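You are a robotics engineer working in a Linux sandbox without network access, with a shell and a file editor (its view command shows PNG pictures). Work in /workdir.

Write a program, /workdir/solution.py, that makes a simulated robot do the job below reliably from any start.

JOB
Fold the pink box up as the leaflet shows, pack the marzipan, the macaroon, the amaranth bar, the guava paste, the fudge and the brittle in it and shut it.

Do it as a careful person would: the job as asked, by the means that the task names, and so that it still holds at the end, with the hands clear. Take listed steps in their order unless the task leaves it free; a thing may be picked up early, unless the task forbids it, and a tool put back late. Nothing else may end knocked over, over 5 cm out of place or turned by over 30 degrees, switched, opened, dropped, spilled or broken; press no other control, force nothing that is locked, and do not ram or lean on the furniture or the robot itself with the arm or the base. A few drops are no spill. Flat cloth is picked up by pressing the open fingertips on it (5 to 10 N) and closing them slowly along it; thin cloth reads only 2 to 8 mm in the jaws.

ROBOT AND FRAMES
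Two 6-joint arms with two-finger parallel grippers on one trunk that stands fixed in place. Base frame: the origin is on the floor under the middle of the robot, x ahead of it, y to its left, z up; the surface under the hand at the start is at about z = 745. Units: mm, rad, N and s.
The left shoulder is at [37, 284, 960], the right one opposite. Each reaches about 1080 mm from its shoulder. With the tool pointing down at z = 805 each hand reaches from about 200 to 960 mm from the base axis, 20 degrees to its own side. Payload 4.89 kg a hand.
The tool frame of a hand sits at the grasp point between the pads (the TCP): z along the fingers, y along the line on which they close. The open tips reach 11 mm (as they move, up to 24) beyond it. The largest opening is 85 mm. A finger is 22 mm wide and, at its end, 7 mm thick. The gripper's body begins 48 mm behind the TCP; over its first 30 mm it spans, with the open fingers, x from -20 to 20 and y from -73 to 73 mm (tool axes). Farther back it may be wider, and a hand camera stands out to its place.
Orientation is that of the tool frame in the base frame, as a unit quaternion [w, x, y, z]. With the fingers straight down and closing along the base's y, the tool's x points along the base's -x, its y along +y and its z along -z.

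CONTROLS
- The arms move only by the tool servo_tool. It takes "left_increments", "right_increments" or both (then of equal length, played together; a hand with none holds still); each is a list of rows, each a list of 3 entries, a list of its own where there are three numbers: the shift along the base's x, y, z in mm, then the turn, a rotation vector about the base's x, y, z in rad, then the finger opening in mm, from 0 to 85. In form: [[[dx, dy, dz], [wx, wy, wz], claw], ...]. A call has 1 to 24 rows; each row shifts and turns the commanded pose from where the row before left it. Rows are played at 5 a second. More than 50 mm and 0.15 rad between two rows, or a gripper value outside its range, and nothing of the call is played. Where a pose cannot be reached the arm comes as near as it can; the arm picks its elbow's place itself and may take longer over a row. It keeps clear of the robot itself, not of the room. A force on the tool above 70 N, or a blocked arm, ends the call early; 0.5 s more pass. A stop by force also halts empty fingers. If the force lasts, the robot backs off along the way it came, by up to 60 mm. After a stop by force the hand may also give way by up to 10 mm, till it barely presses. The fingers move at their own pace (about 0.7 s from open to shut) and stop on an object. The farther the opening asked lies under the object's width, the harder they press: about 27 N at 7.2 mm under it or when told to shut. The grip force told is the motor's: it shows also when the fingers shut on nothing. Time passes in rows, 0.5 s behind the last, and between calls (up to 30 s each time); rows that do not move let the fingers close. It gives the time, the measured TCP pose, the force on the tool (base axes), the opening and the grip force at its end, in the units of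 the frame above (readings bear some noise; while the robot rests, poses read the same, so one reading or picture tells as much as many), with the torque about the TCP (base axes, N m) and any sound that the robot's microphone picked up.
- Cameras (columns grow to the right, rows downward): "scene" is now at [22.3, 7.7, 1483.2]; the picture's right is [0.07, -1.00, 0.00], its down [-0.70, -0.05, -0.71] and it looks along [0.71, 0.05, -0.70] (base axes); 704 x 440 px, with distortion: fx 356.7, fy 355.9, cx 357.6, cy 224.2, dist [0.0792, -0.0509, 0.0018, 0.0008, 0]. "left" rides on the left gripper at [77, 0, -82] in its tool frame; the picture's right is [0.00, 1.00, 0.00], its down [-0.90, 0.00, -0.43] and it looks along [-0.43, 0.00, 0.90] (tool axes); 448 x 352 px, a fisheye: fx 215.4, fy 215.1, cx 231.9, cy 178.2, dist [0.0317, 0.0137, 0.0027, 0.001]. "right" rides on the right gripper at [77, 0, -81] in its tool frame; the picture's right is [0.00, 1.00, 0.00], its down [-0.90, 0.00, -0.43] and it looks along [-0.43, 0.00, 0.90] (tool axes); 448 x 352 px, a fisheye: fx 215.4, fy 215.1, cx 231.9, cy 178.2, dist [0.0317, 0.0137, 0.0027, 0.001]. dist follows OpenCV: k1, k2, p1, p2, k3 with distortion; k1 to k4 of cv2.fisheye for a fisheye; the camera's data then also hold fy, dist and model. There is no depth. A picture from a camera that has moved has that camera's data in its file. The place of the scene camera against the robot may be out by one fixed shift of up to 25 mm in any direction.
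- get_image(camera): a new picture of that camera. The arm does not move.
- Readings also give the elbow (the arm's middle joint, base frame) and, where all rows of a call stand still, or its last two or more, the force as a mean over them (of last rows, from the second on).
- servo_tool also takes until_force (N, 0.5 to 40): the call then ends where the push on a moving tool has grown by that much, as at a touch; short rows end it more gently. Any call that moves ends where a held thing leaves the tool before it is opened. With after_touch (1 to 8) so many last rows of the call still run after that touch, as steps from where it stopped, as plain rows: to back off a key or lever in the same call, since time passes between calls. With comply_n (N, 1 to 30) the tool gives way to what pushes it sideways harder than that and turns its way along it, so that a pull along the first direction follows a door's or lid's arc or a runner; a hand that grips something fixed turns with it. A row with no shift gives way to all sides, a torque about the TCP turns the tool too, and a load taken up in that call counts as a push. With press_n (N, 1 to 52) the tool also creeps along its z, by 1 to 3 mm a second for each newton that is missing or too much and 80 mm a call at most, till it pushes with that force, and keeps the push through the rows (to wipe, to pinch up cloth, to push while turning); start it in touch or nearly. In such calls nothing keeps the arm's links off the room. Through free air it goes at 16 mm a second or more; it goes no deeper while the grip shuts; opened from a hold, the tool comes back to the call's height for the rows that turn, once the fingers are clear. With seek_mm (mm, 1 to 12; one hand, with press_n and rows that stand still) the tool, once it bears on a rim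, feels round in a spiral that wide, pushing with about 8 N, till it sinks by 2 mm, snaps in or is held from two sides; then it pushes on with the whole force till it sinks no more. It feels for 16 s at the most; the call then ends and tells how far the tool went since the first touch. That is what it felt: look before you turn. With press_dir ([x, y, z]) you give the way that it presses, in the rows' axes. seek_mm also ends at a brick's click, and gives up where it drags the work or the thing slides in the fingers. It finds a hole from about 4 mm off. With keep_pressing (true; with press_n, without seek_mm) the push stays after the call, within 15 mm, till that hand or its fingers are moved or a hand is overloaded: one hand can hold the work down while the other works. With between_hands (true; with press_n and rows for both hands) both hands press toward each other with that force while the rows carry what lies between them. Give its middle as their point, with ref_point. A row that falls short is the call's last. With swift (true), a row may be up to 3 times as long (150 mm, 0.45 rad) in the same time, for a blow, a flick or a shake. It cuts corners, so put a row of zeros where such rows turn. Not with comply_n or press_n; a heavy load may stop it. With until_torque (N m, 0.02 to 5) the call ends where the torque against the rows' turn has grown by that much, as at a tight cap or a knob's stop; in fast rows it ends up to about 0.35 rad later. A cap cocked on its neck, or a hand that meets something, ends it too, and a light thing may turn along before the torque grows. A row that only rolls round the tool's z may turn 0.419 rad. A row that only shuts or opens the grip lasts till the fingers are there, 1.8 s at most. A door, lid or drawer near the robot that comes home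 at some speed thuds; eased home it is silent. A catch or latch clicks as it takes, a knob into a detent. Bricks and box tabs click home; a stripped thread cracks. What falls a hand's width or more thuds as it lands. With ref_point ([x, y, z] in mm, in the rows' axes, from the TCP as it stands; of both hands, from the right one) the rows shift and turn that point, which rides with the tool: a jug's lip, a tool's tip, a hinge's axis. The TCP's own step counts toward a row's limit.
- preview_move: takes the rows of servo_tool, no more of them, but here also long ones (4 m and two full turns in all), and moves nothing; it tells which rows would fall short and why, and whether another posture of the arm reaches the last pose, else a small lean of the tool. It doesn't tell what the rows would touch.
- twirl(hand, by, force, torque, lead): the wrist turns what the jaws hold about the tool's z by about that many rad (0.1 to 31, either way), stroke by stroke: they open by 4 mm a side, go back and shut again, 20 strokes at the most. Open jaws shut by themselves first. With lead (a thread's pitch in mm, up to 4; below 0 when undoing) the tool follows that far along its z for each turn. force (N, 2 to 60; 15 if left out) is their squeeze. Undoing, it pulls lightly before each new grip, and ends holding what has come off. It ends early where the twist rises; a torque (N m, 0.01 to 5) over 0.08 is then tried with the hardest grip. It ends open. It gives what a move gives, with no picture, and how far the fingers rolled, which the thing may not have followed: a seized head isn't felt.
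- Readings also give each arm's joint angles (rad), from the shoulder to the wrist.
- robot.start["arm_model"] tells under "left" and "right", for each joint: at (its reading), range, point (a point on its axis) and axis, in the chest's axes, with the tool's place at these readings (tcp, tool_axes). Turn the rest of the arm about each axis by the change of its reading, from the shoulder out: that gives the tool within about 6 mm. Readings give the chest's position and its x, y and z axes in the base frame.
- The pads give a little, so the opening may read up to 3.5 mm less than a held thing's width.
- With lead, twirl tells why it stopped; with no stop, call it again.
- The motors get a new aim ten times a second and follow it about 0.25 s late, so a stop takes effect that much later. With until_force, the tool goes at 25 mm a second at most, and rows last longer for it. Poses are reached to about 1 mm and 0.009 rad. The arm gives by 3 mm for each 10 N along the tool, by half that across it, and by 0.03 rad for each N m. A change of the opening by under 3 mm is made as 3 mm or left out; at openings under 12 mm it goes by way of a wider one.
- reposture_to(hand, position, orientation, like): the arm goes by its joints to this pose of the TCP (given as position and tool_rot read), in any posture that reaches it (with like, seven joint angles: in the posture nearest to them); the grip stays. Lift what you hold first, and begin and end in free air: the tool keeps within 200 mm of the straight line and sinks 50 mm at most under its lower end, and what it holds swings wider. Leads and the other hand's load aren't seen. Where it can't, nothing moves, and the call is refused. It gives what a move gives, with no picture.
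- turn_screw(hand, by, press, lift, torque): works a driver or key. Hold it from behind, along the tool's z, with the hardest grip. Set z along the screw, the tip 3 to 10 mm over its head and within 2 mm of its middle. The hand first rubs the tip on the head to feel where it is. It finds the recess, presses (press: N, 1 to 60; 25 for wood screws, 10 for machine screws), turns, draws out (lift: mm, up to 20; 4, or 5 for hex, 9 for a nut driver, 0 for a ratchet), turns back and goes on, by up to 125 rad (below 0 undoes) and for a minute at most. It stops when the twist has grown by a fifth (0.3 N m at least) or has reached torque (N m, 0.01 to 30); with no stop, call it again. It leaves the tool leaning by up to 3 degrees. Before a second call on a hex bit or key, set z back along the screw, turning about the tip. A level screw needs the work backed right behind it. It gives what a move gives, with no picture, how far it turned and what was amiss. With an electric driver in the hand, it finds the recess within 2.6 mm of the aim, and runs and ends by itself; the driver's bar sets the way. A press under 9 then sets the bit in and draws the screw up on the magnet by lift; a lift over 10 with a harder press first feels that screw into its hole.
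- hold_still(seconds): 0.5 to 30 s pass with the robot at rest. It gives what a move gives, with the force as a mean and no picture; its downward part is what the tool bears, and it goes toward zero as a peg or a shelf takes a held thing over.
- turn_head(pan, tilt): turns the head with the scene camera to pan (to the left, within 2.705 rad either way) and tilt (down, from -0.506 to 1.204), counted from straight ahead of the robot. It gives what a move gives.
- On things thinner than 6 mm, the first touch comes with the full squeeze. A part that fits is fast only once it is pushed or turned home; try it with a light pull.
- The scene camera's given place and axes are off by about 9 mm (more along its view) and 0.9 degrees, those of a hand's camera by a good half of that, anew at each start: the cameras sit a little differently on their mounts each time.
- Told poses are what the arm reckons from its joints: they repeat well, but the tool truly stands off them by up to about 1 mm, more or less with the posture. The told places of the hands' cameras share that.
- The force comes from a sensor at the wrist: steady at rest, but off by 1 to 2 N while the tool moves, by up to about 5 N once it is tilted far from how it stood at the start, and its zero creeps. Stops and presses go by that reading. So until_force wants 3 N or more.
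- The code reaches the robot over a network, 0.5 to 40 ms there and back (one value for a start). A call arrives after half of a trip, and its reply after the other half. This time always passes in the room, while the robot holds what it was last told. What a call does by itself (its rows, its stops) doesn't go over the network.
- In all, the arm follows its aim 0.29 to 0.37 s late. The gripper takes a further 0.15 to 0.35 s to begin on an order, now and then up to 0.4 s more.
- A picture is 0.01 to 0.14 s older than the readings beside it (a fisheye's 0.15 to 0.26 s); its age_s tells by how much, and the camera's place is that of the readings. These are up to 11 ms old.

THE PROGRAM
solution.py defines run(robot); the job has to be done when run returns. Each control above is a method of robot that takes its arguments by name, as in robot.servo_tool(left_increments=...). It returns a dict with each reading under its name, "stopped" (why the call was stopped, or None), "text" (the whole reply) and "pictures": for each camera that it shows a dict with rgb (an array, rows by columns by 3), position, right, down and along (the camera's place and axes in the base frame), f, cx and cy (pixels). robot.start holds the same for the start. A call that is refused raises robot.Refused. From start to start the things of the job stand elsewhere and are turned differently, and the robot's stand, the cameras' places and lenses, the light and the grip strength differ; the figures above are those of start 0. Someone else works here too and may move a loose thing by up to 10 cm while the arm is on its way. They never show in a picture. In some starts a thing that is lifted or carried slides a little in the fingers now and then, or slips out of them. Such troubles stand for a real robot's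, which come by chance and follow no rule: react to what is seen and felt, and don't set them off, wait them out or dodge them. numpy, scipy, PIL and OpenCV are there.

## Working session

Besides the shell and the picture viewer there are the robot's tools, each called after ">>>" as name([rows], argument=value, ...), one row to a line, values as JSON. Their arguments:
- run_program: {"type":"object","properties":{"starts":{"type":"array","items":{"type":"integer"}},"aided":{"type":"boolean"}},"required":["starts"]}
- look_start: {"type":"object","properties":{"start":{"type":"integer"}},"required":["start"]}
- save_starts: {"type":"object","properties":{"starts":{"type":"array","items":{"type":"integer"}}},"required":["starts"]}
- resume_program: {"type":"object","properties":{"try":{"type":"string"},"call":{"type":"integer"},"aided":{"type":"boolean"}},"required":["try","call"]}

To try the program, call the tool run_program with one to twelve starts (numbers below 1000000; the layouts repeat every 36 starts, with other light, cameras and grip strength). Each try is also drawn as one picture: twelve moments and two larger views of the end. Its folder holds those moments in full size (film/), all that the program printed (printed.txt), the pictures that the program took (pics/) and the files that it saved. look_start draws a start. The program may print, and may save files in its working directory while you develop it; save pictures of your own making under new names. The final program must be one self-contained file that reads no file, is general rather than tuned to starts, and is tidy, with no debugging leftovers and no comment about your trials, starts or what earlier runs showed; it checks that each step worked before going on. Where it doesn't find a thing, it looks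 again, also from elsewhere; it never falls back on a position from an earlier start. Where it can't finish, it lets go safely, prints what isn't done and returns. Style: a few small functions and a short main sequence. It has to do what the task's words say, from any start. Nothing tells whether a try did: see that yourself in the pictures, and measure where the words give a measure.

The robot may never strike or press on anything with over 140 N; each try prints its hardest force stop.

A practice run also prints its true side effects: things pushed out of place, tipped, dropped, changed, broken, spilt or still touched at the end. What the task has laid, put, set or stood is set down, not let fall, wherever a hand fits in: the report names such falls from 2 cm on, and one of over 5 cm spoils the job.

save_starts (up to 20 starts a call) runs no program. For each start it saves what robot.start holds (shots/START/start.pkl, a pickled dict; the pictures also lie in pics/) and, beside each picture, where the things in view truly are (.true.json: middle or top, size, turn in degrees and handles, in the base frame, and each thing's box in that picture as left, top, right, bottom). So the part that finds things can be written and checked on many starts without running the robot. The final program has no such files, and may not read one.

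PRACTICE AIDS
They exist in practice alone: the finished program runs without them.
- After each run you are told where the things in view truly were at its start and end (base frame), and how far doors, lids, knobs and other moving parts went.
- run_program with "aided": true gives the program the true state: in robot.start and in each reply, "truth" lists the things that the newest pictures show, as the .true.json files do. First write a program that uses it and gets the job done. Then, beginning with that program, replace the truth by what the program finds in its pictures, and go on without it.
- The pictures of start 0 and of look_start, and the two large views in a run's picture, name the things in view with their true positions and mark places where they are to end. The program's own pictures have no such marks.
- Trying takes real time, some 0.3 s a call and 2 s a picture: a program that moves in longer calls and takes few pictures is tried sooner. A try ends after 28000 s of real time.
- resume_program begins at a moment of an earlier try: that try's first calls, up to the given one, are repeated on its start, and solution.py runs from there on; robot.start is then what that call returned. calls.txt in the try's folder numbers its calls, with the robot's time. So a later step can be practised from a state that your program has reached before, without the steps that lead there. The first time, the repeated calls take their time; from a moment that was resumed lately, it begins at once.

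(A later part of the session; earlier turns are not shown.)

```bash
cd /workdir; cat src/a_core.py src/b_see.py
```

```text
"""Fold the pink box, pack the six sweets in it and shut it.

Lengths are in mm and angles in degrees. The box frame has its origin on the table under the
middle of the floor, Y toward the lid, Z up, and X toward the side that is far from the robot.
"""
import re
from contextlib import suppress

import cv2
import numpy as np
from scipy.ndimage import gaussian_filter
from scipy.signal import fftconvolve
from scipy.spatial.transform import Rotation

LEFT, RIGHT = HANDS = ("left", "right")
EX, EY, UP = np.eye(3)
DOWN = np.diag([-1.0, 1.0, -1.0])       # fingers down, closing along y, camera toward -x
STAY = (None, None)                     # a waypoint that only lets time pass
TABLE_Z = 745.0
STIFFNESS = 2.6                         # N per mm of an arm that pushes down
SHOULDER = {LEFT: np.array([60.0, 420.0]), RIGHT: np.array([60.0, -420.0])}


class Failed(Exception):
    """A step that did not work."""


# ---------------------------------------------------------------- geometry

def vec(*values):
    return np.array(values, float)


def sin(angle):
    return np.sin(np.radians(angle))


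def cos(angle):
    return np.cos(np.radians(angle))


def heading(v):
    return np.degrees(np.arctan2(v[1], v[0]))


def wrap(angle, period=360):
    return (angle + period / 2) % period - period / 2


def rx(a):
    return np.array([[1, 0, 0], [0, cos(a), -sin(a)], [0, sin(a), cos(a)]])


def ry(a):
    return np.array([[cos(a), 0, sin(a)], [0, 1, 0], [-sin(a), 0, cos(a)]])


def rz(a):
    return np.array([[cos(a), -sin(a), 0], [sin(a), cos(a), 0], [0, 0, 1]])


def tip(gap, finger=0, edge=0):
    """A point at the fingers' ends in the tool frame: between them, or on the pad of finger +-1."""
    reach = np.interp(gap, [0, 20, 40, 60, 73, 85], [24.1, 24.3, 22.6, 19.1, 15.6, 11.2])
    return vec(edge, finger * gap / 2, reach)


def dip(turn, gap):
    """How far the fingers' lowest corner lies under the point between their ends."""
    return 11 * abs(turn[2, 0]) + max(gap / 2, 4) * abs(turn[2, 1])


# ---------------------------------------------------------------- moving the arms

class Arms:
    """Moves the hands through waypoints (point, orientation, opening, spot of the tool that goes
    to the point), given in the working frame. None keeps what was there before."""

    def __init__(self, robot):
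        self.robot, self.last, self.clicks, self.pressing = robot, robot.start, 0, {}
        self.aim = {hand: self.pose(hand) for hand in HANDS}
        self.claw = {hand: min(85.0, self.gap(hand)) for hand in HANDS}
        self.set_frame((0, 0, 0))

    def set_frame(self, place):
        self.origin, self.axes = vec(place[0], place[1], TABLE_Z), rz(place[2])

    def pose(self, hand):
        w, x, y, z = self.last[hand + "_tool_rot"]
        return vec(*self.last[hand + "_position"]), Rotation.from_quat([x, y, z, w]).as_matrix()

    def gap(self, hand):
        return max(0.0, self.last[hand + "_finger_gap"])

    def force(self, hand):
        return self.axes.T @ self.last[hand + "_force"]

    def height(self, hand):
        position, turn = self.pose(hand)
        return (position + turn @ tip(self.gap(hand)))[2] - TABLE_Z

    def holds_sweet(self):
        return 20 < self.gap(RIGHT) < 56 and self.last["right_finger_force"] > 0.8

    def note(self, reply):
        self.last = reply
        self.clicks += sum(line.count("click") for line in reply["text"].splitlines() if "heard" in line)
        trace(self, reply)  #dev

    def wait(self, seconds):
        self.note(self.robot.hold_still(seconds=seconds))

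    def settle(self, hand):
        """Takes the pose that the hand rests at as the one that it was told."""
        self.wait(0.5)
        self.aim[hand] = self.pose(hand)

    def poses(self, hand, way, step, turn):
        """Cuts waypoints into poses that lie one row apart."""
        (position, rot), claw, out = self.aim[hand], self.claw[hand], []
        for point, orient, gap, spot in (tuple(w) + (None,) * (4 - len(w)) for w in way):
            claw = claw if gap is None else float(gap)
            rot2 = rot if orient is None else self.axes @ orient
            spot = tip(claw) if spot is None else spot
            position2 = position if point is None else self.origin + self.axes @ point - rot2 @ spot
            shift, swing = position2 - position, Rotation.from_matrix(rot2 @ rot.T).as_rotvec()
            count = max(1, int(np.ceil(max(np.linalg.norm(shift) / step, np.linalg.norm(swing) / turn))))
            out += [(position + shift * k, Rotation.from_rotvec(swing * k).as_matrix() @ rot, claw)
                    for k in np.arange(1, count + 1) / count]
            position, rot = position2, rot2
        return out

    def rows(self, hand, poses):
        out = []
        for position, rot, claw in poses:
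            shift = position - self.aim[hand][0]
            swing = Rotation.from_matrix(rot @ self.aim[hand][1].T).as_rotvec()
            shift *= min(1, 49.9 / (np.linalg.norm(shift) + 1e-9))
            swing *= min(1, 0.149 / (np.linalg.norm(swing) + 1e-9))
            out.append([shift.tolist(), swing.tolist(), claw])
            self.aim[hand] = self.aim[hand][0] + shift, Rotation.from_rotvec(swing).as_matrix() @ self.aim[hand][1]
            self.claw[hand] = claw
        return out

    def move(self, ways, step=45.0, turn=0.14, **options):
        """Plays the ways of one or both hands; tells whether a touch ended them."""
        plan = {hand: self.poses(hand, way, step, turn) for hand, way in ways.items()}
        length = max(len(poses) for poses in plan.values())
        plan = {hand: poses + poses[-1:] * (length - len(poses)) for hand, poses in plan.items()}
        done = resumed = 0
        while done < length:
            rows = {hand + "_increments": self.rows(hand, poses[done:done + 24]) for hand, poses in plan.items()}
            self.note(self.robot.servo_tool(**rows, **options))
            why = self.last["stopped"]
            if not why:
                done += 24
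                continue
            self.aim.update({hand: self.pose(hand) for hand in plan})
            row = re.search(r"row (\d+)", why)
            if "held thing" in why and row and resumed < 6:     # card that slides off a pad counts as that
                done, resumed = done + int(row.group(1)) - 1, resumed + 1
            elif "until_force" in options:
                return True
            else:
                raise Failed("an arm was stopped: " + why)
        for hand in plan:
            astray = np.linalg.norm(self.pose(hand)[0] - self.aim[hand][0])
            if astray > 4 and np.linalg.norm(self.force(hand)) < 3 and "press_n" not in options:
                say("   ASTRAY", hand, (self.pose(hand)[0] - self.aim[hand][0]).round(1))  #dev
                self.settle(hand)
        return False

    def go(self, hand, *way, **options):
        return self.move({hand: way}, **options)

    def shift(self, hand, by, **options):
        point = self.axes.T @ (self.aim[hand][0] - self.origin) + by
        return self.go(hand, (point, None, None, vec(0, 0, 0)), **options)

    def grip(self, hand, gap):
        self.go(hand, (None, None, gap))

    def press(self, hand, newtons, way=-UP, rows=3, **options):
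        self.go(hand, *[STAY] * rows, press_n=newtons, press_dir=(self.axes @ way).tolist(), **options)

    def bear_down(self, hand, newtons):
        """Keeps a hand that touches the work pressing on it while the other one moves."""
        self.shift(hand, -UP * newtons / 3.1, step=6)
        self.press(hand, newtons, keep_pressing=True)
        self.pressing[hand] = newtons

    def touch_down(self, spots, newtons):
        """Brings hands from free air onto these spots; tells how much higher each would push with the given force."""
        self.move({hand: [(point + UP * 10, *rest), STAY, STAY] for hand, (point, *rest) in spots.items()})
        free = {hand: self.force(hand)[2] for hand in spots}
        self.move({hand: [spot, STAY, STAY] for hand, spot in spots.items()}, step=6)
        return {hand: np.clip((self.force(hand)[2] - free[hand] - newtons) / STIFFNESS, -5, 5) for hand in spots}

    def let_go(self, hand, height=100):
        """Frees a hand from what it holds or presses on, and lifts it to at least this height."""
        self.pressing.pop(hand, None)
        if 1.5 < self.gap(hand) < 56:
            self.grip(hand, self.gap(hand) + 28)
        self.shift(hand, UP * max(20, height - self.height(hand)))
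        self.settle(hand)


# ---------------------------------------------------------------- seeing

def around(outline, spacing=9):
    """Points all along a closed outline."""
    corners = np.array(outline, float)
    return np.vstack([np.linspace(a, b, 1 + int(np.linalg.norm(b - a) / spacing), endpoint=False)
                      for a, b in zip(corners, np.roll(corners, -1, 0))])


def blank_panels():
    """Each panel's parent, a point on its crease, the way it extends and its outline, all when flat."""
    def strip(parent, start, end, wide, narrow):
        return parent, (0, start), EY * np.sign(end), [(-wide, start), (wide, start), (narrow, end), (-narrow, end)]

    panels = {"floor": strip(None, -96.6, 96.6, 91.5, 91.5),
              "front": strip("floor", -96.6, -146.8, 92, 92), "top": strip("front", -146.8, -153.4, 89, 89),
              "inner": strip("top", -153.4, -200, 88, 85), "back": strip("floor", 96.6, 146.7, 89.5, 89.5),
              "lid": strip("back", 146.7, 329.7, 87.1, 87.1), ("flap", 0): strip("lid", 329.7, 369.3, 82, 69)}
    for side in (-1, 1):
        wall = [(91.5, -93.2), (139.3, -93.2), (139.3, 93.2), (91.5, 93.2)]
        wing = [(87.1, 153), (95, 156), (106, 165), (117, 180), (127.3, 198), (127.3, 304), (87.1, 319)]
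        panels["side", side] = "floor", (side * 91.5, 0), side * EX, vec(side, 1) * wall
        panels["flap", side] = "lid", (side * 87.1, 0), side * EX, vec(side, 1) * wing
        panels["tab", side] = "inner", (0, -200), -EY, vec(side, 1) * [(34, -200), (67, -200), (66, -203), (35, -203)]
        for end in (-1, 1):
            ear = [(93, 93.2), (138.5, 93.2), (137.8, 130 - end), (129.5, 150 - end), (93, 150 - end)]
            panels["ear", side, end] = ("side", side), (0, end * 93.2), end * EY, vec(side, end) * ear
    return {name: (parent, vec(*crease, 1.5), np.cross(way, UP), around(outline))
            for name, (parent, crease, way, outline) in panels.items()}


PANELS = blank_panels()


def box_outlines(place, folds):
    """The outlines of both faces of every panel of the box, folded so far, in the base frame."""
    frames, outlines = {None: (rz(place[2]), vec(place[0], place[1], TABLE_Z))}, {}
    for name, (parent, crease, axis, flat) in PANELS.items():
        turn, origin = frames[parent]
        folded = turn @ cv2.Rodrigues(axis * np.radians(folds.get(name, 0)))[0]
        frames[name] = folded, origin + (turn - folded) @ crease
        outlines[name] = [np.c_[flat, np.full(len(flat), z)] @ folded.T + frames[name][1] for z in (0, 3)]
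    return outlines


def sample(image, pixels):
    flat = pixels.reshape(-1, pixels.shape[-2], 2).astype(np.float32)
    return cv2.remap(image, flat, None, cv2.INTER_LINEAR).reshape(pixels.shape[:-1] + image.shape[2:])


def grid(xs, ys, z):
    return np.stack(np.broadcast_arrays(xs[:, None], ys[None, :], float(z)), -1)


class View:
    """A hand camera's picture. Its colours are logarithms against the table's wood: red over green,
    blue over green, and green. The mount is the camera's error in place and turn."""

    def __init__(self, picture, mount, edge):
        self.picture, self.mount = picture, mount
        self.position, self.axes = vec(*picture["position"]), np.array([picture[k] for k in ("right", "down", "along")])
        red, green, blue = cv2.split(np.log(cv2.GaussianBlur(np.float32(picture["rgb"]), (0, 0), 0.7) + 8))
        colour = np.dstack([red - green, blue - green, green])
        table = sample(colour, self.project(grid(np.arange(20, 380, 8) + edge, np.arange(-350, 600, 8), TABLE_Z)))
        table = table[table[..., 2] > 4.2]
        if len(table) < 50:
            table = colour.reshape(-1, 3)
        self.colour = colour - np.median(table[table[:, 1] <= np.percentile(table[:, 1], 35)], 0)
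        reddish, _, light = cv2.split(self.colour)
        hidden = np.uint8((light < -0.55) & (reddish < 0.1) | (light < -1.7))       # fingers, and the lens's rim
        self.clear = np.float32(cv2.dilate(hidden, np.ones((3, 3))) == 0)

    def project(self, points, change=0):
        mount, lens = self.mount + change, self.picture
        x, y, z = np.moveaxis(((points - self.position) @ self.axes.T - mount[:3]) @ cv2.Rodrigues(np.radians(mount[3:]))[0], -1, 0)
        radius = np.hypot(x, y) + 1e-9
        angle = np.arctan2(radius, z)
        scale = angle * np.polyval([*lens["dist"][::-1], 1], np.minimum(angle, 1.6) ** 2) / radius
        return np.stack([lens["f"] * x * scale + lens["cx"], lens["fy"] * y * scale + lens["cy"]], -1)

    def silhouette(self, outlines):
        """The box's mask, which of its outlines' points lie on the mask's rim, and the rim's normals there."""
        faces = [self.project(face) for pair in outlines.values() for face in pair]
        mask = np.zeros(np.multiply(self.clear.shape, 2), np.uint8)
        for face in faces + [(a + b) / 2 for a, b in zip(faces[::2], faces[1::2])]:
            cv2.fillPoly(mask, [np.int32(face * 16 + 4)], 1, shift=3)
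        pixels = np.vstack(faces)
        normals = np.vstack([np.roll(face, 1, 0) - np.roll(face, -1, 0) for face in faces]) @ [[0, 1], [-1, 0]]
        normals /= np.linalg.norm(normals, axis=1, keepdims=True) + 1e-9
        covered = sample(mask, 2 * (pixels[:, None] + normals[:, None] * vec(-5, -1, 1, 5)[:, None]) + 0.5).astype(int)
        way = covered @ [1, 1, -1, -1] / 2
        rim = (np.abs(way) == 1) & (sample(self.clear, pixels[:, None] + normals[:, None] * vec(-3, 0, 3)[:, None]).min(1) > 0.9)
        return mask[::2, ::2], rim, (normals * way[:, None])[rim]

    def pinkness(self):
        """From -1 to 1: what could be card, before it is known how the card looks in this picture."""
        reddish, bluish, light = cv2.split(self.colour)
        return np.clip(np.minimum((bluish - 0.14) / 0.08, (light - 1.3 * reddish + 1.15) / 0.2), -1, 1) * self.clear

    def likeness(self, core, hull):
        """From -1 to 1: whether a pixel's colour is commoner within the core or next to the hull."""
        cells = np.clip((self.colour - (-0.5, -0.5, -1.8)) / (0.06, 0.05, 0.12), 0, 23).astype(int) @ [576, 24, 1]
        inside = cv2.erode(core, np.ones((5, 5))) * self.clear
        beside = (cv2.dilate(hull, np.ones((41, 41))) - cv2.dilate(hull, np.ones((5, 5)))) * self.clear
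        within, without = (gaussian_filter(np.bincount(cells.ravel(), part.ravel(), 24 ** 3).reshape(24, 24, 24), 0.8).ravel()
                           / (part.sum() + 1) + 1e-5 for part in (inside, beside))
        return np.float32((within - without) / (within + without))[cells] * self.clear


def stacked(outlines):
    return np.vstack([face for pair in outlines.values() for face in pair])


def search_box(views, place, folds, reach, turns):
    """The place, up to so far from the given one, where the box's rim best parts pink from the rest."""
    steps = np.arange(-reach, reach + 1, 12)
    shifts, best = grid(steps, steps, 0).reshape(-1, 1, 3), (-np.inf, place)
    pinks = [cv2.GaussianBlur(view.pinkness(), (0, 0), 3) for view in views]
    for turn in np.arange(-turns, turns + 1, 6):
        outlines, score = box_outlines(place + (0, 0, turn), folds), np.zeros(len(shifts))
        for view, pink in zip(views, pinks):
            _, rim, normals = view.silhouette(outlines)
            if rim.sum() > 20:
                pixels, out = view.project(stacked(outlines)[rim][::4] + shifts), 7 * normals[::4]
                score += (sample(pink, pixels - out) - sample(pink, pixels + out)).sum(1)
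        best = max(best, (score.max(), place + shifts[score.argmax(), 0] + (0, 0, turn)), key=lambda pair: pair[0])
    return best[1]


def fit_box(views, start, folds, spread, mounts=()):
    """Fits the box's place, and the given mounts, to the rims in the views.
    Returns the place and the share of the rims that was found where it belongs."""
    place, spread = start, vec(spread, spread, spread / 3, *[4, 4, 4, 0.5, 0.5, 0.5] * len(mounts))
    for reach in (16, 12, 8, 5, 4, 4):
        outlines, slopes, misses = box_outlines(place, folds), [], []
        points, moved = stacked(outlines), [stacked(box_outlines(place + 0.1 * unit, folds)) for unit in np.eye(3)]
        for view in views:
            mask, rim, normals = view.silhouette(outlines)
            if rim.sum() < 10:
                continue
            pixels, offsets = view.project(points[rim]), np.arange(-reach - 3, reach + 4)
            across = sample(view.likeness(mask, mask), pixels[:, None] + normals[:, None] * offsets[:, None])
            at = 3 + np.cumsum(across, 1)[:, 3:-3].argmax(1)
            near = np.take_along_axis(across, at[:, None] + np.arange(-2, 4), 1)
            sharp = near[:, :2].mean(1) - near[:, -2:].mean(1) > 0.7
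            misses.append(np.where(sharp, offsets[at] + 0.5 + near[:, 1:5].sum(1) / 2, 99))
            others = [view.project(other[rim]) for other in moved] + [
                view.project(points[rim], 0.1 * unit * (mount is view.mount)) for mount in mounts for unit in np.eye(6)]
            slopes.append(np.array([((other - pixels) * normals).sum(1) / 0.1 for other in others]).T)
        if not misses:
            return start, 0
        slopes, misses, step = np.vstack(slopes), np.concatenate(misses), np.zeros(len(spread))
        for _ in range(4):
            weighted = slopes.T * (misses < 99) / (1 + ((misses - slopes @ step) / (reach / 4)) ** 2) ** 2 / 4
            drift = np.concatenate([place - start, *mounts])
            step = np.linalg.solve(weighted @ slopes + np.diag(spread ** -2.0), weighted @ misses - drift / spread ** 2)
        place = place + step[:3]
        for mount, change in zip(mounts, step[3:].reshape(-1, 6)):
            mount += change
    return place, (np.abs(misses) < 2.5).sum() / max(len(misses), 80)


def evidence(views, place, before, after):
    """From -1 to 1: whether the views show the box with the folds before or with those after."""
    votes = area = 0
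    for view in views:
        old, new = (view.silhouette(box_outlines(place, folds))[0] for folds in (before, after))
        change = cv2.morphologyEx(old ^ new, cv2.MORPH_OPEN, np.ones((4, 4))) * (2.0 * new - 1) * view.clear
        votes, area = votes + (view.likeness(old & new, old | new) * change).sum(), area + np.abs(change).sum()
    return votes / (area + 100)


def table_edge(views):
    """The x at which the dark floor gives way to the table's top."""
    xs, score = np.arange(440, 800, 2), 0
    for view in views:
        pixels = view.project(grid(xs, np.arange(-250, 450, 6), TABLE_Z))
        light, seen = sample(view.colour, pixels)[..., 2], sample(np.ones_like(view.clear), pixels) > 0.99
        score += (np.tanh((light[6:] - light[:-6]) / 0.5) * (seen[6:] & seen[:-6])).sum(1)
    return xs[3 + score.argmax()]
```

```bash
cd /workdir; cat src/b_sweets.py src/b_eyes.py src/z_dev.py
```

```text
# name: length, width and height of the rim that is seen from above; red and blue against green
SWEETS = {
    "marzipan": (41, 41, 16, -0.16, 0.15),
    "macaroon": (42, 42, 11, 0.13, -0.42),
    "amaranth bar": (48, 32, 16, -0.05, 0.0),
    "guava paste": (40, 30, 18, 0.75, 0.26),
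    "fudge": (50, 27, 18, 0.31, 0.56),
    "brittle": (48, 30, 15, 0.12, -0.24),
}
GLARE = vec(-0.2, 0.32)
GROUNDS = {0: (vec(0, 0), -0.15), 3: (vec(0.08, 0.35), -0.15), 9: (vec(-0.16, 0.25), 0)}    # table, card, board: colour, odds
SPOTS = np.arange(-34, 35, 2)[:, None] + 1j * np.arange(-34, 35, 2)


def rim_kernel(length, width, yaw):
    """Rewards edges on a sweet's rim and not within it. Directions are squared complex numbers."""
    spot = SPOTS * np.exp(-1j * np.radians(yaw))
    along, across = np.abs(spot.real) - length / 2, np.abs(spot.imag) - width / 2
    if length == width:
        off, normal = np.abs(spot) - width / 2, np.exp(2j * np.angle(spot))
    else:
        off, normal = np.maximum(along, across), np.sign(along - across)
    rim, within = np.exp(-(off / 1.5) ** 2), np.abs(off + 9) < 4.5
    return np.conj(normal * np.exp(2j * np.radians(yaw))) * (rim / rim.sum() - 0.7 * within / within.sum())


def top_view(views, points):
    """The edges that the views agree on at these points, and the colours there."""
    edges, tints, seen = 0, 0, 0
    for view in views:
        pixels = view.project(points)
        colour, clear = sample(view.colour, pixels), cv2.erode(np.float32(sample(view.clear, pixels) > 0.9), np.ones((3, 3)))
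        edge = (cv2.Sobel(colour, -1, 0, 1) + 1j * cv2.Sobel(colour, -1, 1, 0)) ** 2 @ [2, 2, 1]
        edges, tints, seen = edges + clear * edge / (np.abs(edge) + 0.06), tints + clear[..., None] * colour[..., :2], seen + clear
    return edges / np.maximum(seen, 1), np.where(seen[..., None] > 0, tints / np.maximum(seen, 1)[..., None], -0.5)


def find_sweets(views, names, middle, reach, allowed):
    """Matches the sweets' rims, colours and ground as seen from above, the clearest sweet first.
    Returns (score, middle of the foot, yaw) for each name."""
    steps, scores = np.arange(-reach, reach + 1, 2), {}
    ground, ring = grid(middle[0] + steps, middle[1] + steps, 0), np.float32(np.abs(np.abs(SPOTS) - 32) < 2)
    for foot, (below, odds) in GROUNDS.items():
        for name in names:
            length, width, height, *tint = SWEETS[name]
            edges, tints = top_view(views, ground + UP * (TABLE_Z + foot + height))
            backing = cv2.filter2D(np.exp(-((tints - below) ** 2).sum(-1) / 0.03), -1, ring / ring.sum())
            stray, whiter = cv2.blur(tints, (9, 9)) - tint, GLARE - tint
            glare = np.clip(stray @ whiter / (whiter @ whiter + 0.02), 0, 1)
            likely = odds + 0.3 * backing - 0.2 * glare ** 2 - ((stray - glare[..., None] * whiter) ** 2).sum(-1) / 0.1
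            for yaw in range(0, 180 if length > width else 1, 10):
                scores[name, foot, yaw] = fftconvolve(edges, rim_kernel(length, width, yaw), "same").real + likely
    found, free = {}, allowed(ground)
    while scores:
        name, foot, yaw = best = max(scores, key=lambda key: np.where(free, scores[key], -9).max())
        at = np.unravel_index(np.where(free, scores[best], -9).argmax(), free.shape)
        found[name] = scores[best][at], ground[at] + UP * foot, yaw
        free = free & (np.linalg.norm(ground - ground[at], axis=-1) > 32)
        scores = {key: score for key, score in scores.items() if key[0] != name}
    return found


class Eyes:
    """What the hands' cameras have shown of the table's edge, the box and the sweets."""

    def __init__(self, arms):
        self.arms, self.mounts = arms, {hand: np.zeros(6) for hand in HANDS}
        self.first = [View(arms.last["pictures"][hand], self.mounts[hand], 600) for hand in HANDS]
        self.edge, self.folds, self.sweets, self.packed = table_edge(self.first), {}, {}, {}
        self.good_fit = 0.3             # all that can be asked till the mounts are known

    def look(self, spots):
        self.arms.move({hand: [spot, STAY, STAY] for hand, spot in spots.items()})
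        return snap(self, spots)  #dev
        return [View(self.arms.robot.get_image(camera=hand)["pictures"][hand], self.mounts[hand], self.edge) for hand in spots]

    def expect(self, place):
        self.place = place
        self.arms.set_frame(place)

    def locate(self, views, shapes, reach=108, turns=18):
        """Finds the box, folded to one of these shapes, where it was or so far from there."""
        starts = self.place, search_box(views, self.place, shapes[-1], reach, turns)
        fits = [fit_box(views, start, folds, 40) for start in starts for folds in shapes]
        place, quality = max(fits, key=lambda fit: fit[1] - np.linalg.norm(fit[0] - self.place) / (10 * reach))
        if quality > self.good_fit:
            self.expect(place)
        located(self, place, quality)  #dev
        return quality > self.good_fit

    def check(self, spots, after=(), halfway=()):
        """Finds the box from these spots, else from higher up; tells whether it has the folds after a step."""
        old, new = ({**self.folds, **dict(folds)} for folds in (halfway, after))
        for away in ((0, 0, 0), (0, 0, 60), (-40, 0, 120)):
            views = self.look({hand: (point + away, *rest) for hand, (point, *rest) in spots.items()})
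            if self.locate(views, [old, new] if after else [new]):
                if after: say('   evidence %.2f' % evidence(views, self.place, old, new), after)  #dev
                if after and evidence(views, self.place, old, new) < 0.5:
                    return False
                self.folds = new
                return True
        raise Failed("the box is not to be seen")

    def survey(self):
        """Looks over the table from more and more places, till the blank and the sweets are found."""
        views, found = [], False
        for tilt, *spots in ((12, (740, 250), (740, -100)), (-3, (830, 330), (840, -190)),
                             (12, (700, 420), (720, -280)), (-8, (850, 220), (820, -60))):
            self.arms.set_frame((0, 0, 0))
            views += self.look({hand: (vec(*spot, 240), ry(tilt) @ DOWN, 85) for hand, spot in zip(HANDS, spots)})
            self.place = vec(self.edge + 200, 250, 0)
            found = len(views) > 2 and self.locate(views, [{}], 180, 54)
            if found and self.take_stock(views[1::2]) > 0.45:
                return
        if not found:
            raise Failed("the blank is not to be seen")

    def calibrate(self):
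        """Learns how the cameras sit on their mounts by looking at the blank with the hands turned three ways."""
        views = []
        for roll, x, y, z in ((0, 40, 150, 200), (70, 10, 170, 190), (-90, -20, 130, 170)):
            views += self.look({LEFT: (vec(x, y, z), rz(roll) @ DOWN, 85), RIGHT: (vec(x, -y, z), rx(12) @ rz(-roll) @ DOWN, 85)})
        self.locate(views, [{}])
        self.expect(fit_box(views, self.place, {}, 40, list(self.mounts.values()))[0])
        self.edge, self.good_fit = table_edge(self.first), 0.45
        self.take_stock(self.overview + views[1::2])
        located(self, self.place, 0); say('   edge', self.edge, 'mounts', np.round(list(self.mounts.values()), 1).tolist())  #dev

    def open_ground(self, points):
        """Where a sweet that is not packed could lie: on the table, or on a free part of the box's floor."""
        x, y, _ = np.moveaxis((points - vec(*self.place[:2], 0)) @ rz(self.place[2]), -1, 0)
        free = (np.abs(x) < 76) & (np.abs(y) < 76) & bool(self.folds)
        for spot in self.packed.values():
            free &= np.hypot(x - spot[0], y - spot[1]) > 30
        return (points[..., 0] > self.edge) & ((np.abs(x) > 110) | (y < -115) | free)

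    def take_stock(self, views):
        """Notes where the sweets lie; tells how clear the least clear one is."""
        self.overview = views
        self.sweets = find_sweets(views, SWEETS, (self.edge + 210, -130), 220, self.open_ground)
        stock(self.sweets)  #dev
        return min(score for score, _, _ in self.sweets.values())

    def sweet(self, name):
        """Finds a sweet from right above it, else all along the way to the box. Returns its foot and yaw."""
        unpacked = [other for other in SWEETS if other not in self.packed]
        _, point, yaw = self.sweets[name]
        box = vec(*self.place[:2], 0)
        around_it = [point + (x, y, 0) for x, y in ((-90, -90), (60, -90), (60, 90))]
        self.arms.set_frame((0, 0, 0))
        for point in (point, (point + box) / 2, box, *around_it):
            for again in range(3):
                turn = grasp_turn(name, point, yaw)
                views = [self.look({RIGHT: (point + UP * z - turn[:, 2] * 20, turn, 85)})[0] for z in (170, 105)]
                found = find_sweets(views, unpacked, point, 130, self.open_ground)
                stock(found)  #dev
                self.sweets.update({other: seen for other, seen in found.items() if seen[0] > 0.6})
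                score, seen, yaw = found[name]
                if score < 0.4:
                    break
                if np.linalg.norm(seen - point) < 30 and score > (0.4 if again else 0.65):
                    self.sweets[name] = found[name]
                    return seen, yaw
                point = seen
        raise Failed(f"the {name} is not to be seen")


# ---------------------------------------------------------------- dev only
import os, pickle, json, time, traceback
_log=open('log.txt','w'); _dat=open('data.pkl','wb')
START=int((re.findall(r'start(\d+)',os.getcwd()) or [0])[-1]); VAR=START//36
TRUTH={}; _now=[[]]; _tag=['']; _seen=set()
def say(*a): _log.write(' '.join(map(str,a))+'\n'); _log.flush()
def absorb(reply):
    _now[0]=reply.get('truth',[])
    for t in _now[0]: TRUTH[t['name']]=dict(t,t=reply.get('t'))
def trace(arms,reply):
    absorb(reply)
    extra=[l for l in reply['text'].split('\n') if l and 'joints allow' not in l and not l.startswith(('t:','left_','right_','chest','head','stopped'))]
    if extra: say('   NOTE',str(extra)[:300])
    if reply['stopped']: say('   STOPPED',reply['stopped'][:90])
def angles():
    o=''
    for t in _now[0]:
        if t['name']=='pink box': o+=f"box {t['centre'][0]:.0f} {t['centre'][1]:.0f} y{t['yaw']:.0f} "+(f"z{t['centre'][2]:.0f} t{t['tilt']} " if t['tilt'] else '')
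    for t in sorted(_now[0],key=lambda t:t['name']):
        if 'now' in t and abs(t['now'])>1.5: o+=f"{''.join(w[0] for w in t['name'].split()[2:]) if t['name']!='pink box lid' else 'lid'}={t['now']:.0f} "
    return o
def _where(arms,k):
    p,R=arms.pose(k); return arms.axes.T@(p+R@tip(arms.gap(k))-arms.origin)
def show(arms,tag,h=None):
    o=_tag[0]=tag
    for k in HANDS:
        if h in (None,k): o+=f" |{k[0]} {np.round(_where(arms,k)).astype(int).tolist()} F{np.round(arms.force(k)).astype(int).tolist()} g{arms.gap(k):.0f}".replace(', ',' ')
    say(f"[{arms.last['t']}]",o,angles())
def snap(eyes,spots):
    arms=eyes.arms; pics={}; views=[]; now={}
    for c in spots:
        r=arms.robot.get_image(camera=c); absorb(r); now.update({t['name']:t for t in _now[0]}); views.append(View(r['pictures'][c],eyes.mounts[c],eyes.edge))
        if 'heard' in r['text']: say('   HEARD IN PICTURE')
        p=dict(r['pictures'][c]); p['truth']=r.get('truth',[]); p['rgb']=cv2.imencode('.png',np.asarray(p['rgb'])[...,::-1].copy())[1]; pics[c]=p
    _now[0]=list(now.values())
    pickle.dump(dict(tag=_tag[0],t=arms.last['t'],pics=pics,truth=dict(TRUTH),state={k:getattr(eyes,k,None) for k in ('place','folds','edge','mounts','sweets','packed')}),_dat); _dat.flush()
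    return views
def located(eyes,place,q):
    t=TRUTH.get('pink box'); e=(place-vec(*t['centre'][:2],t['yaw'])).round(1) if t else ''
    say(f"[{eyes.arms.last['t']}] LOOK",place.round(1),'q%.2f'%q,'err',e,angles())
def stock(found):
    o=''
    for n in SWEETS:
        if n in found:
            s,p,y=found[n]; t=TRUTH.get(n); o+=f" | {n[:4]} {s:.2f} "+(f"e{np.linalg.norm(p[:2]-t['centre'][:2]):.0f}" if t else f"{p[0]:.0f},{p[1]:.0f}")+(f" z{p[2]:.0f}" if p[2]!=9 else '')
    say('   sweets',o)
def where(arms,name):
    o=''
    for n in SWEETS:
        t=TRUTH.get(n)
        if t: o+=f" {n[:4]} {(arms.axes.T@(vec(*t['centre'])-arms.origin)).round().astype(int).tolist()}".replace(', ',' ')+(f" tilt{t['tilt']}" if t['tilt'] else '')
        if n==name: break
    say('   at',o)
_run=run
def run(robot):
    try: absorb(robot.start); _run(robot)
    except Exception as e: say(traceback.format_exc()); print('CRASH',repr(e)[:100])
```

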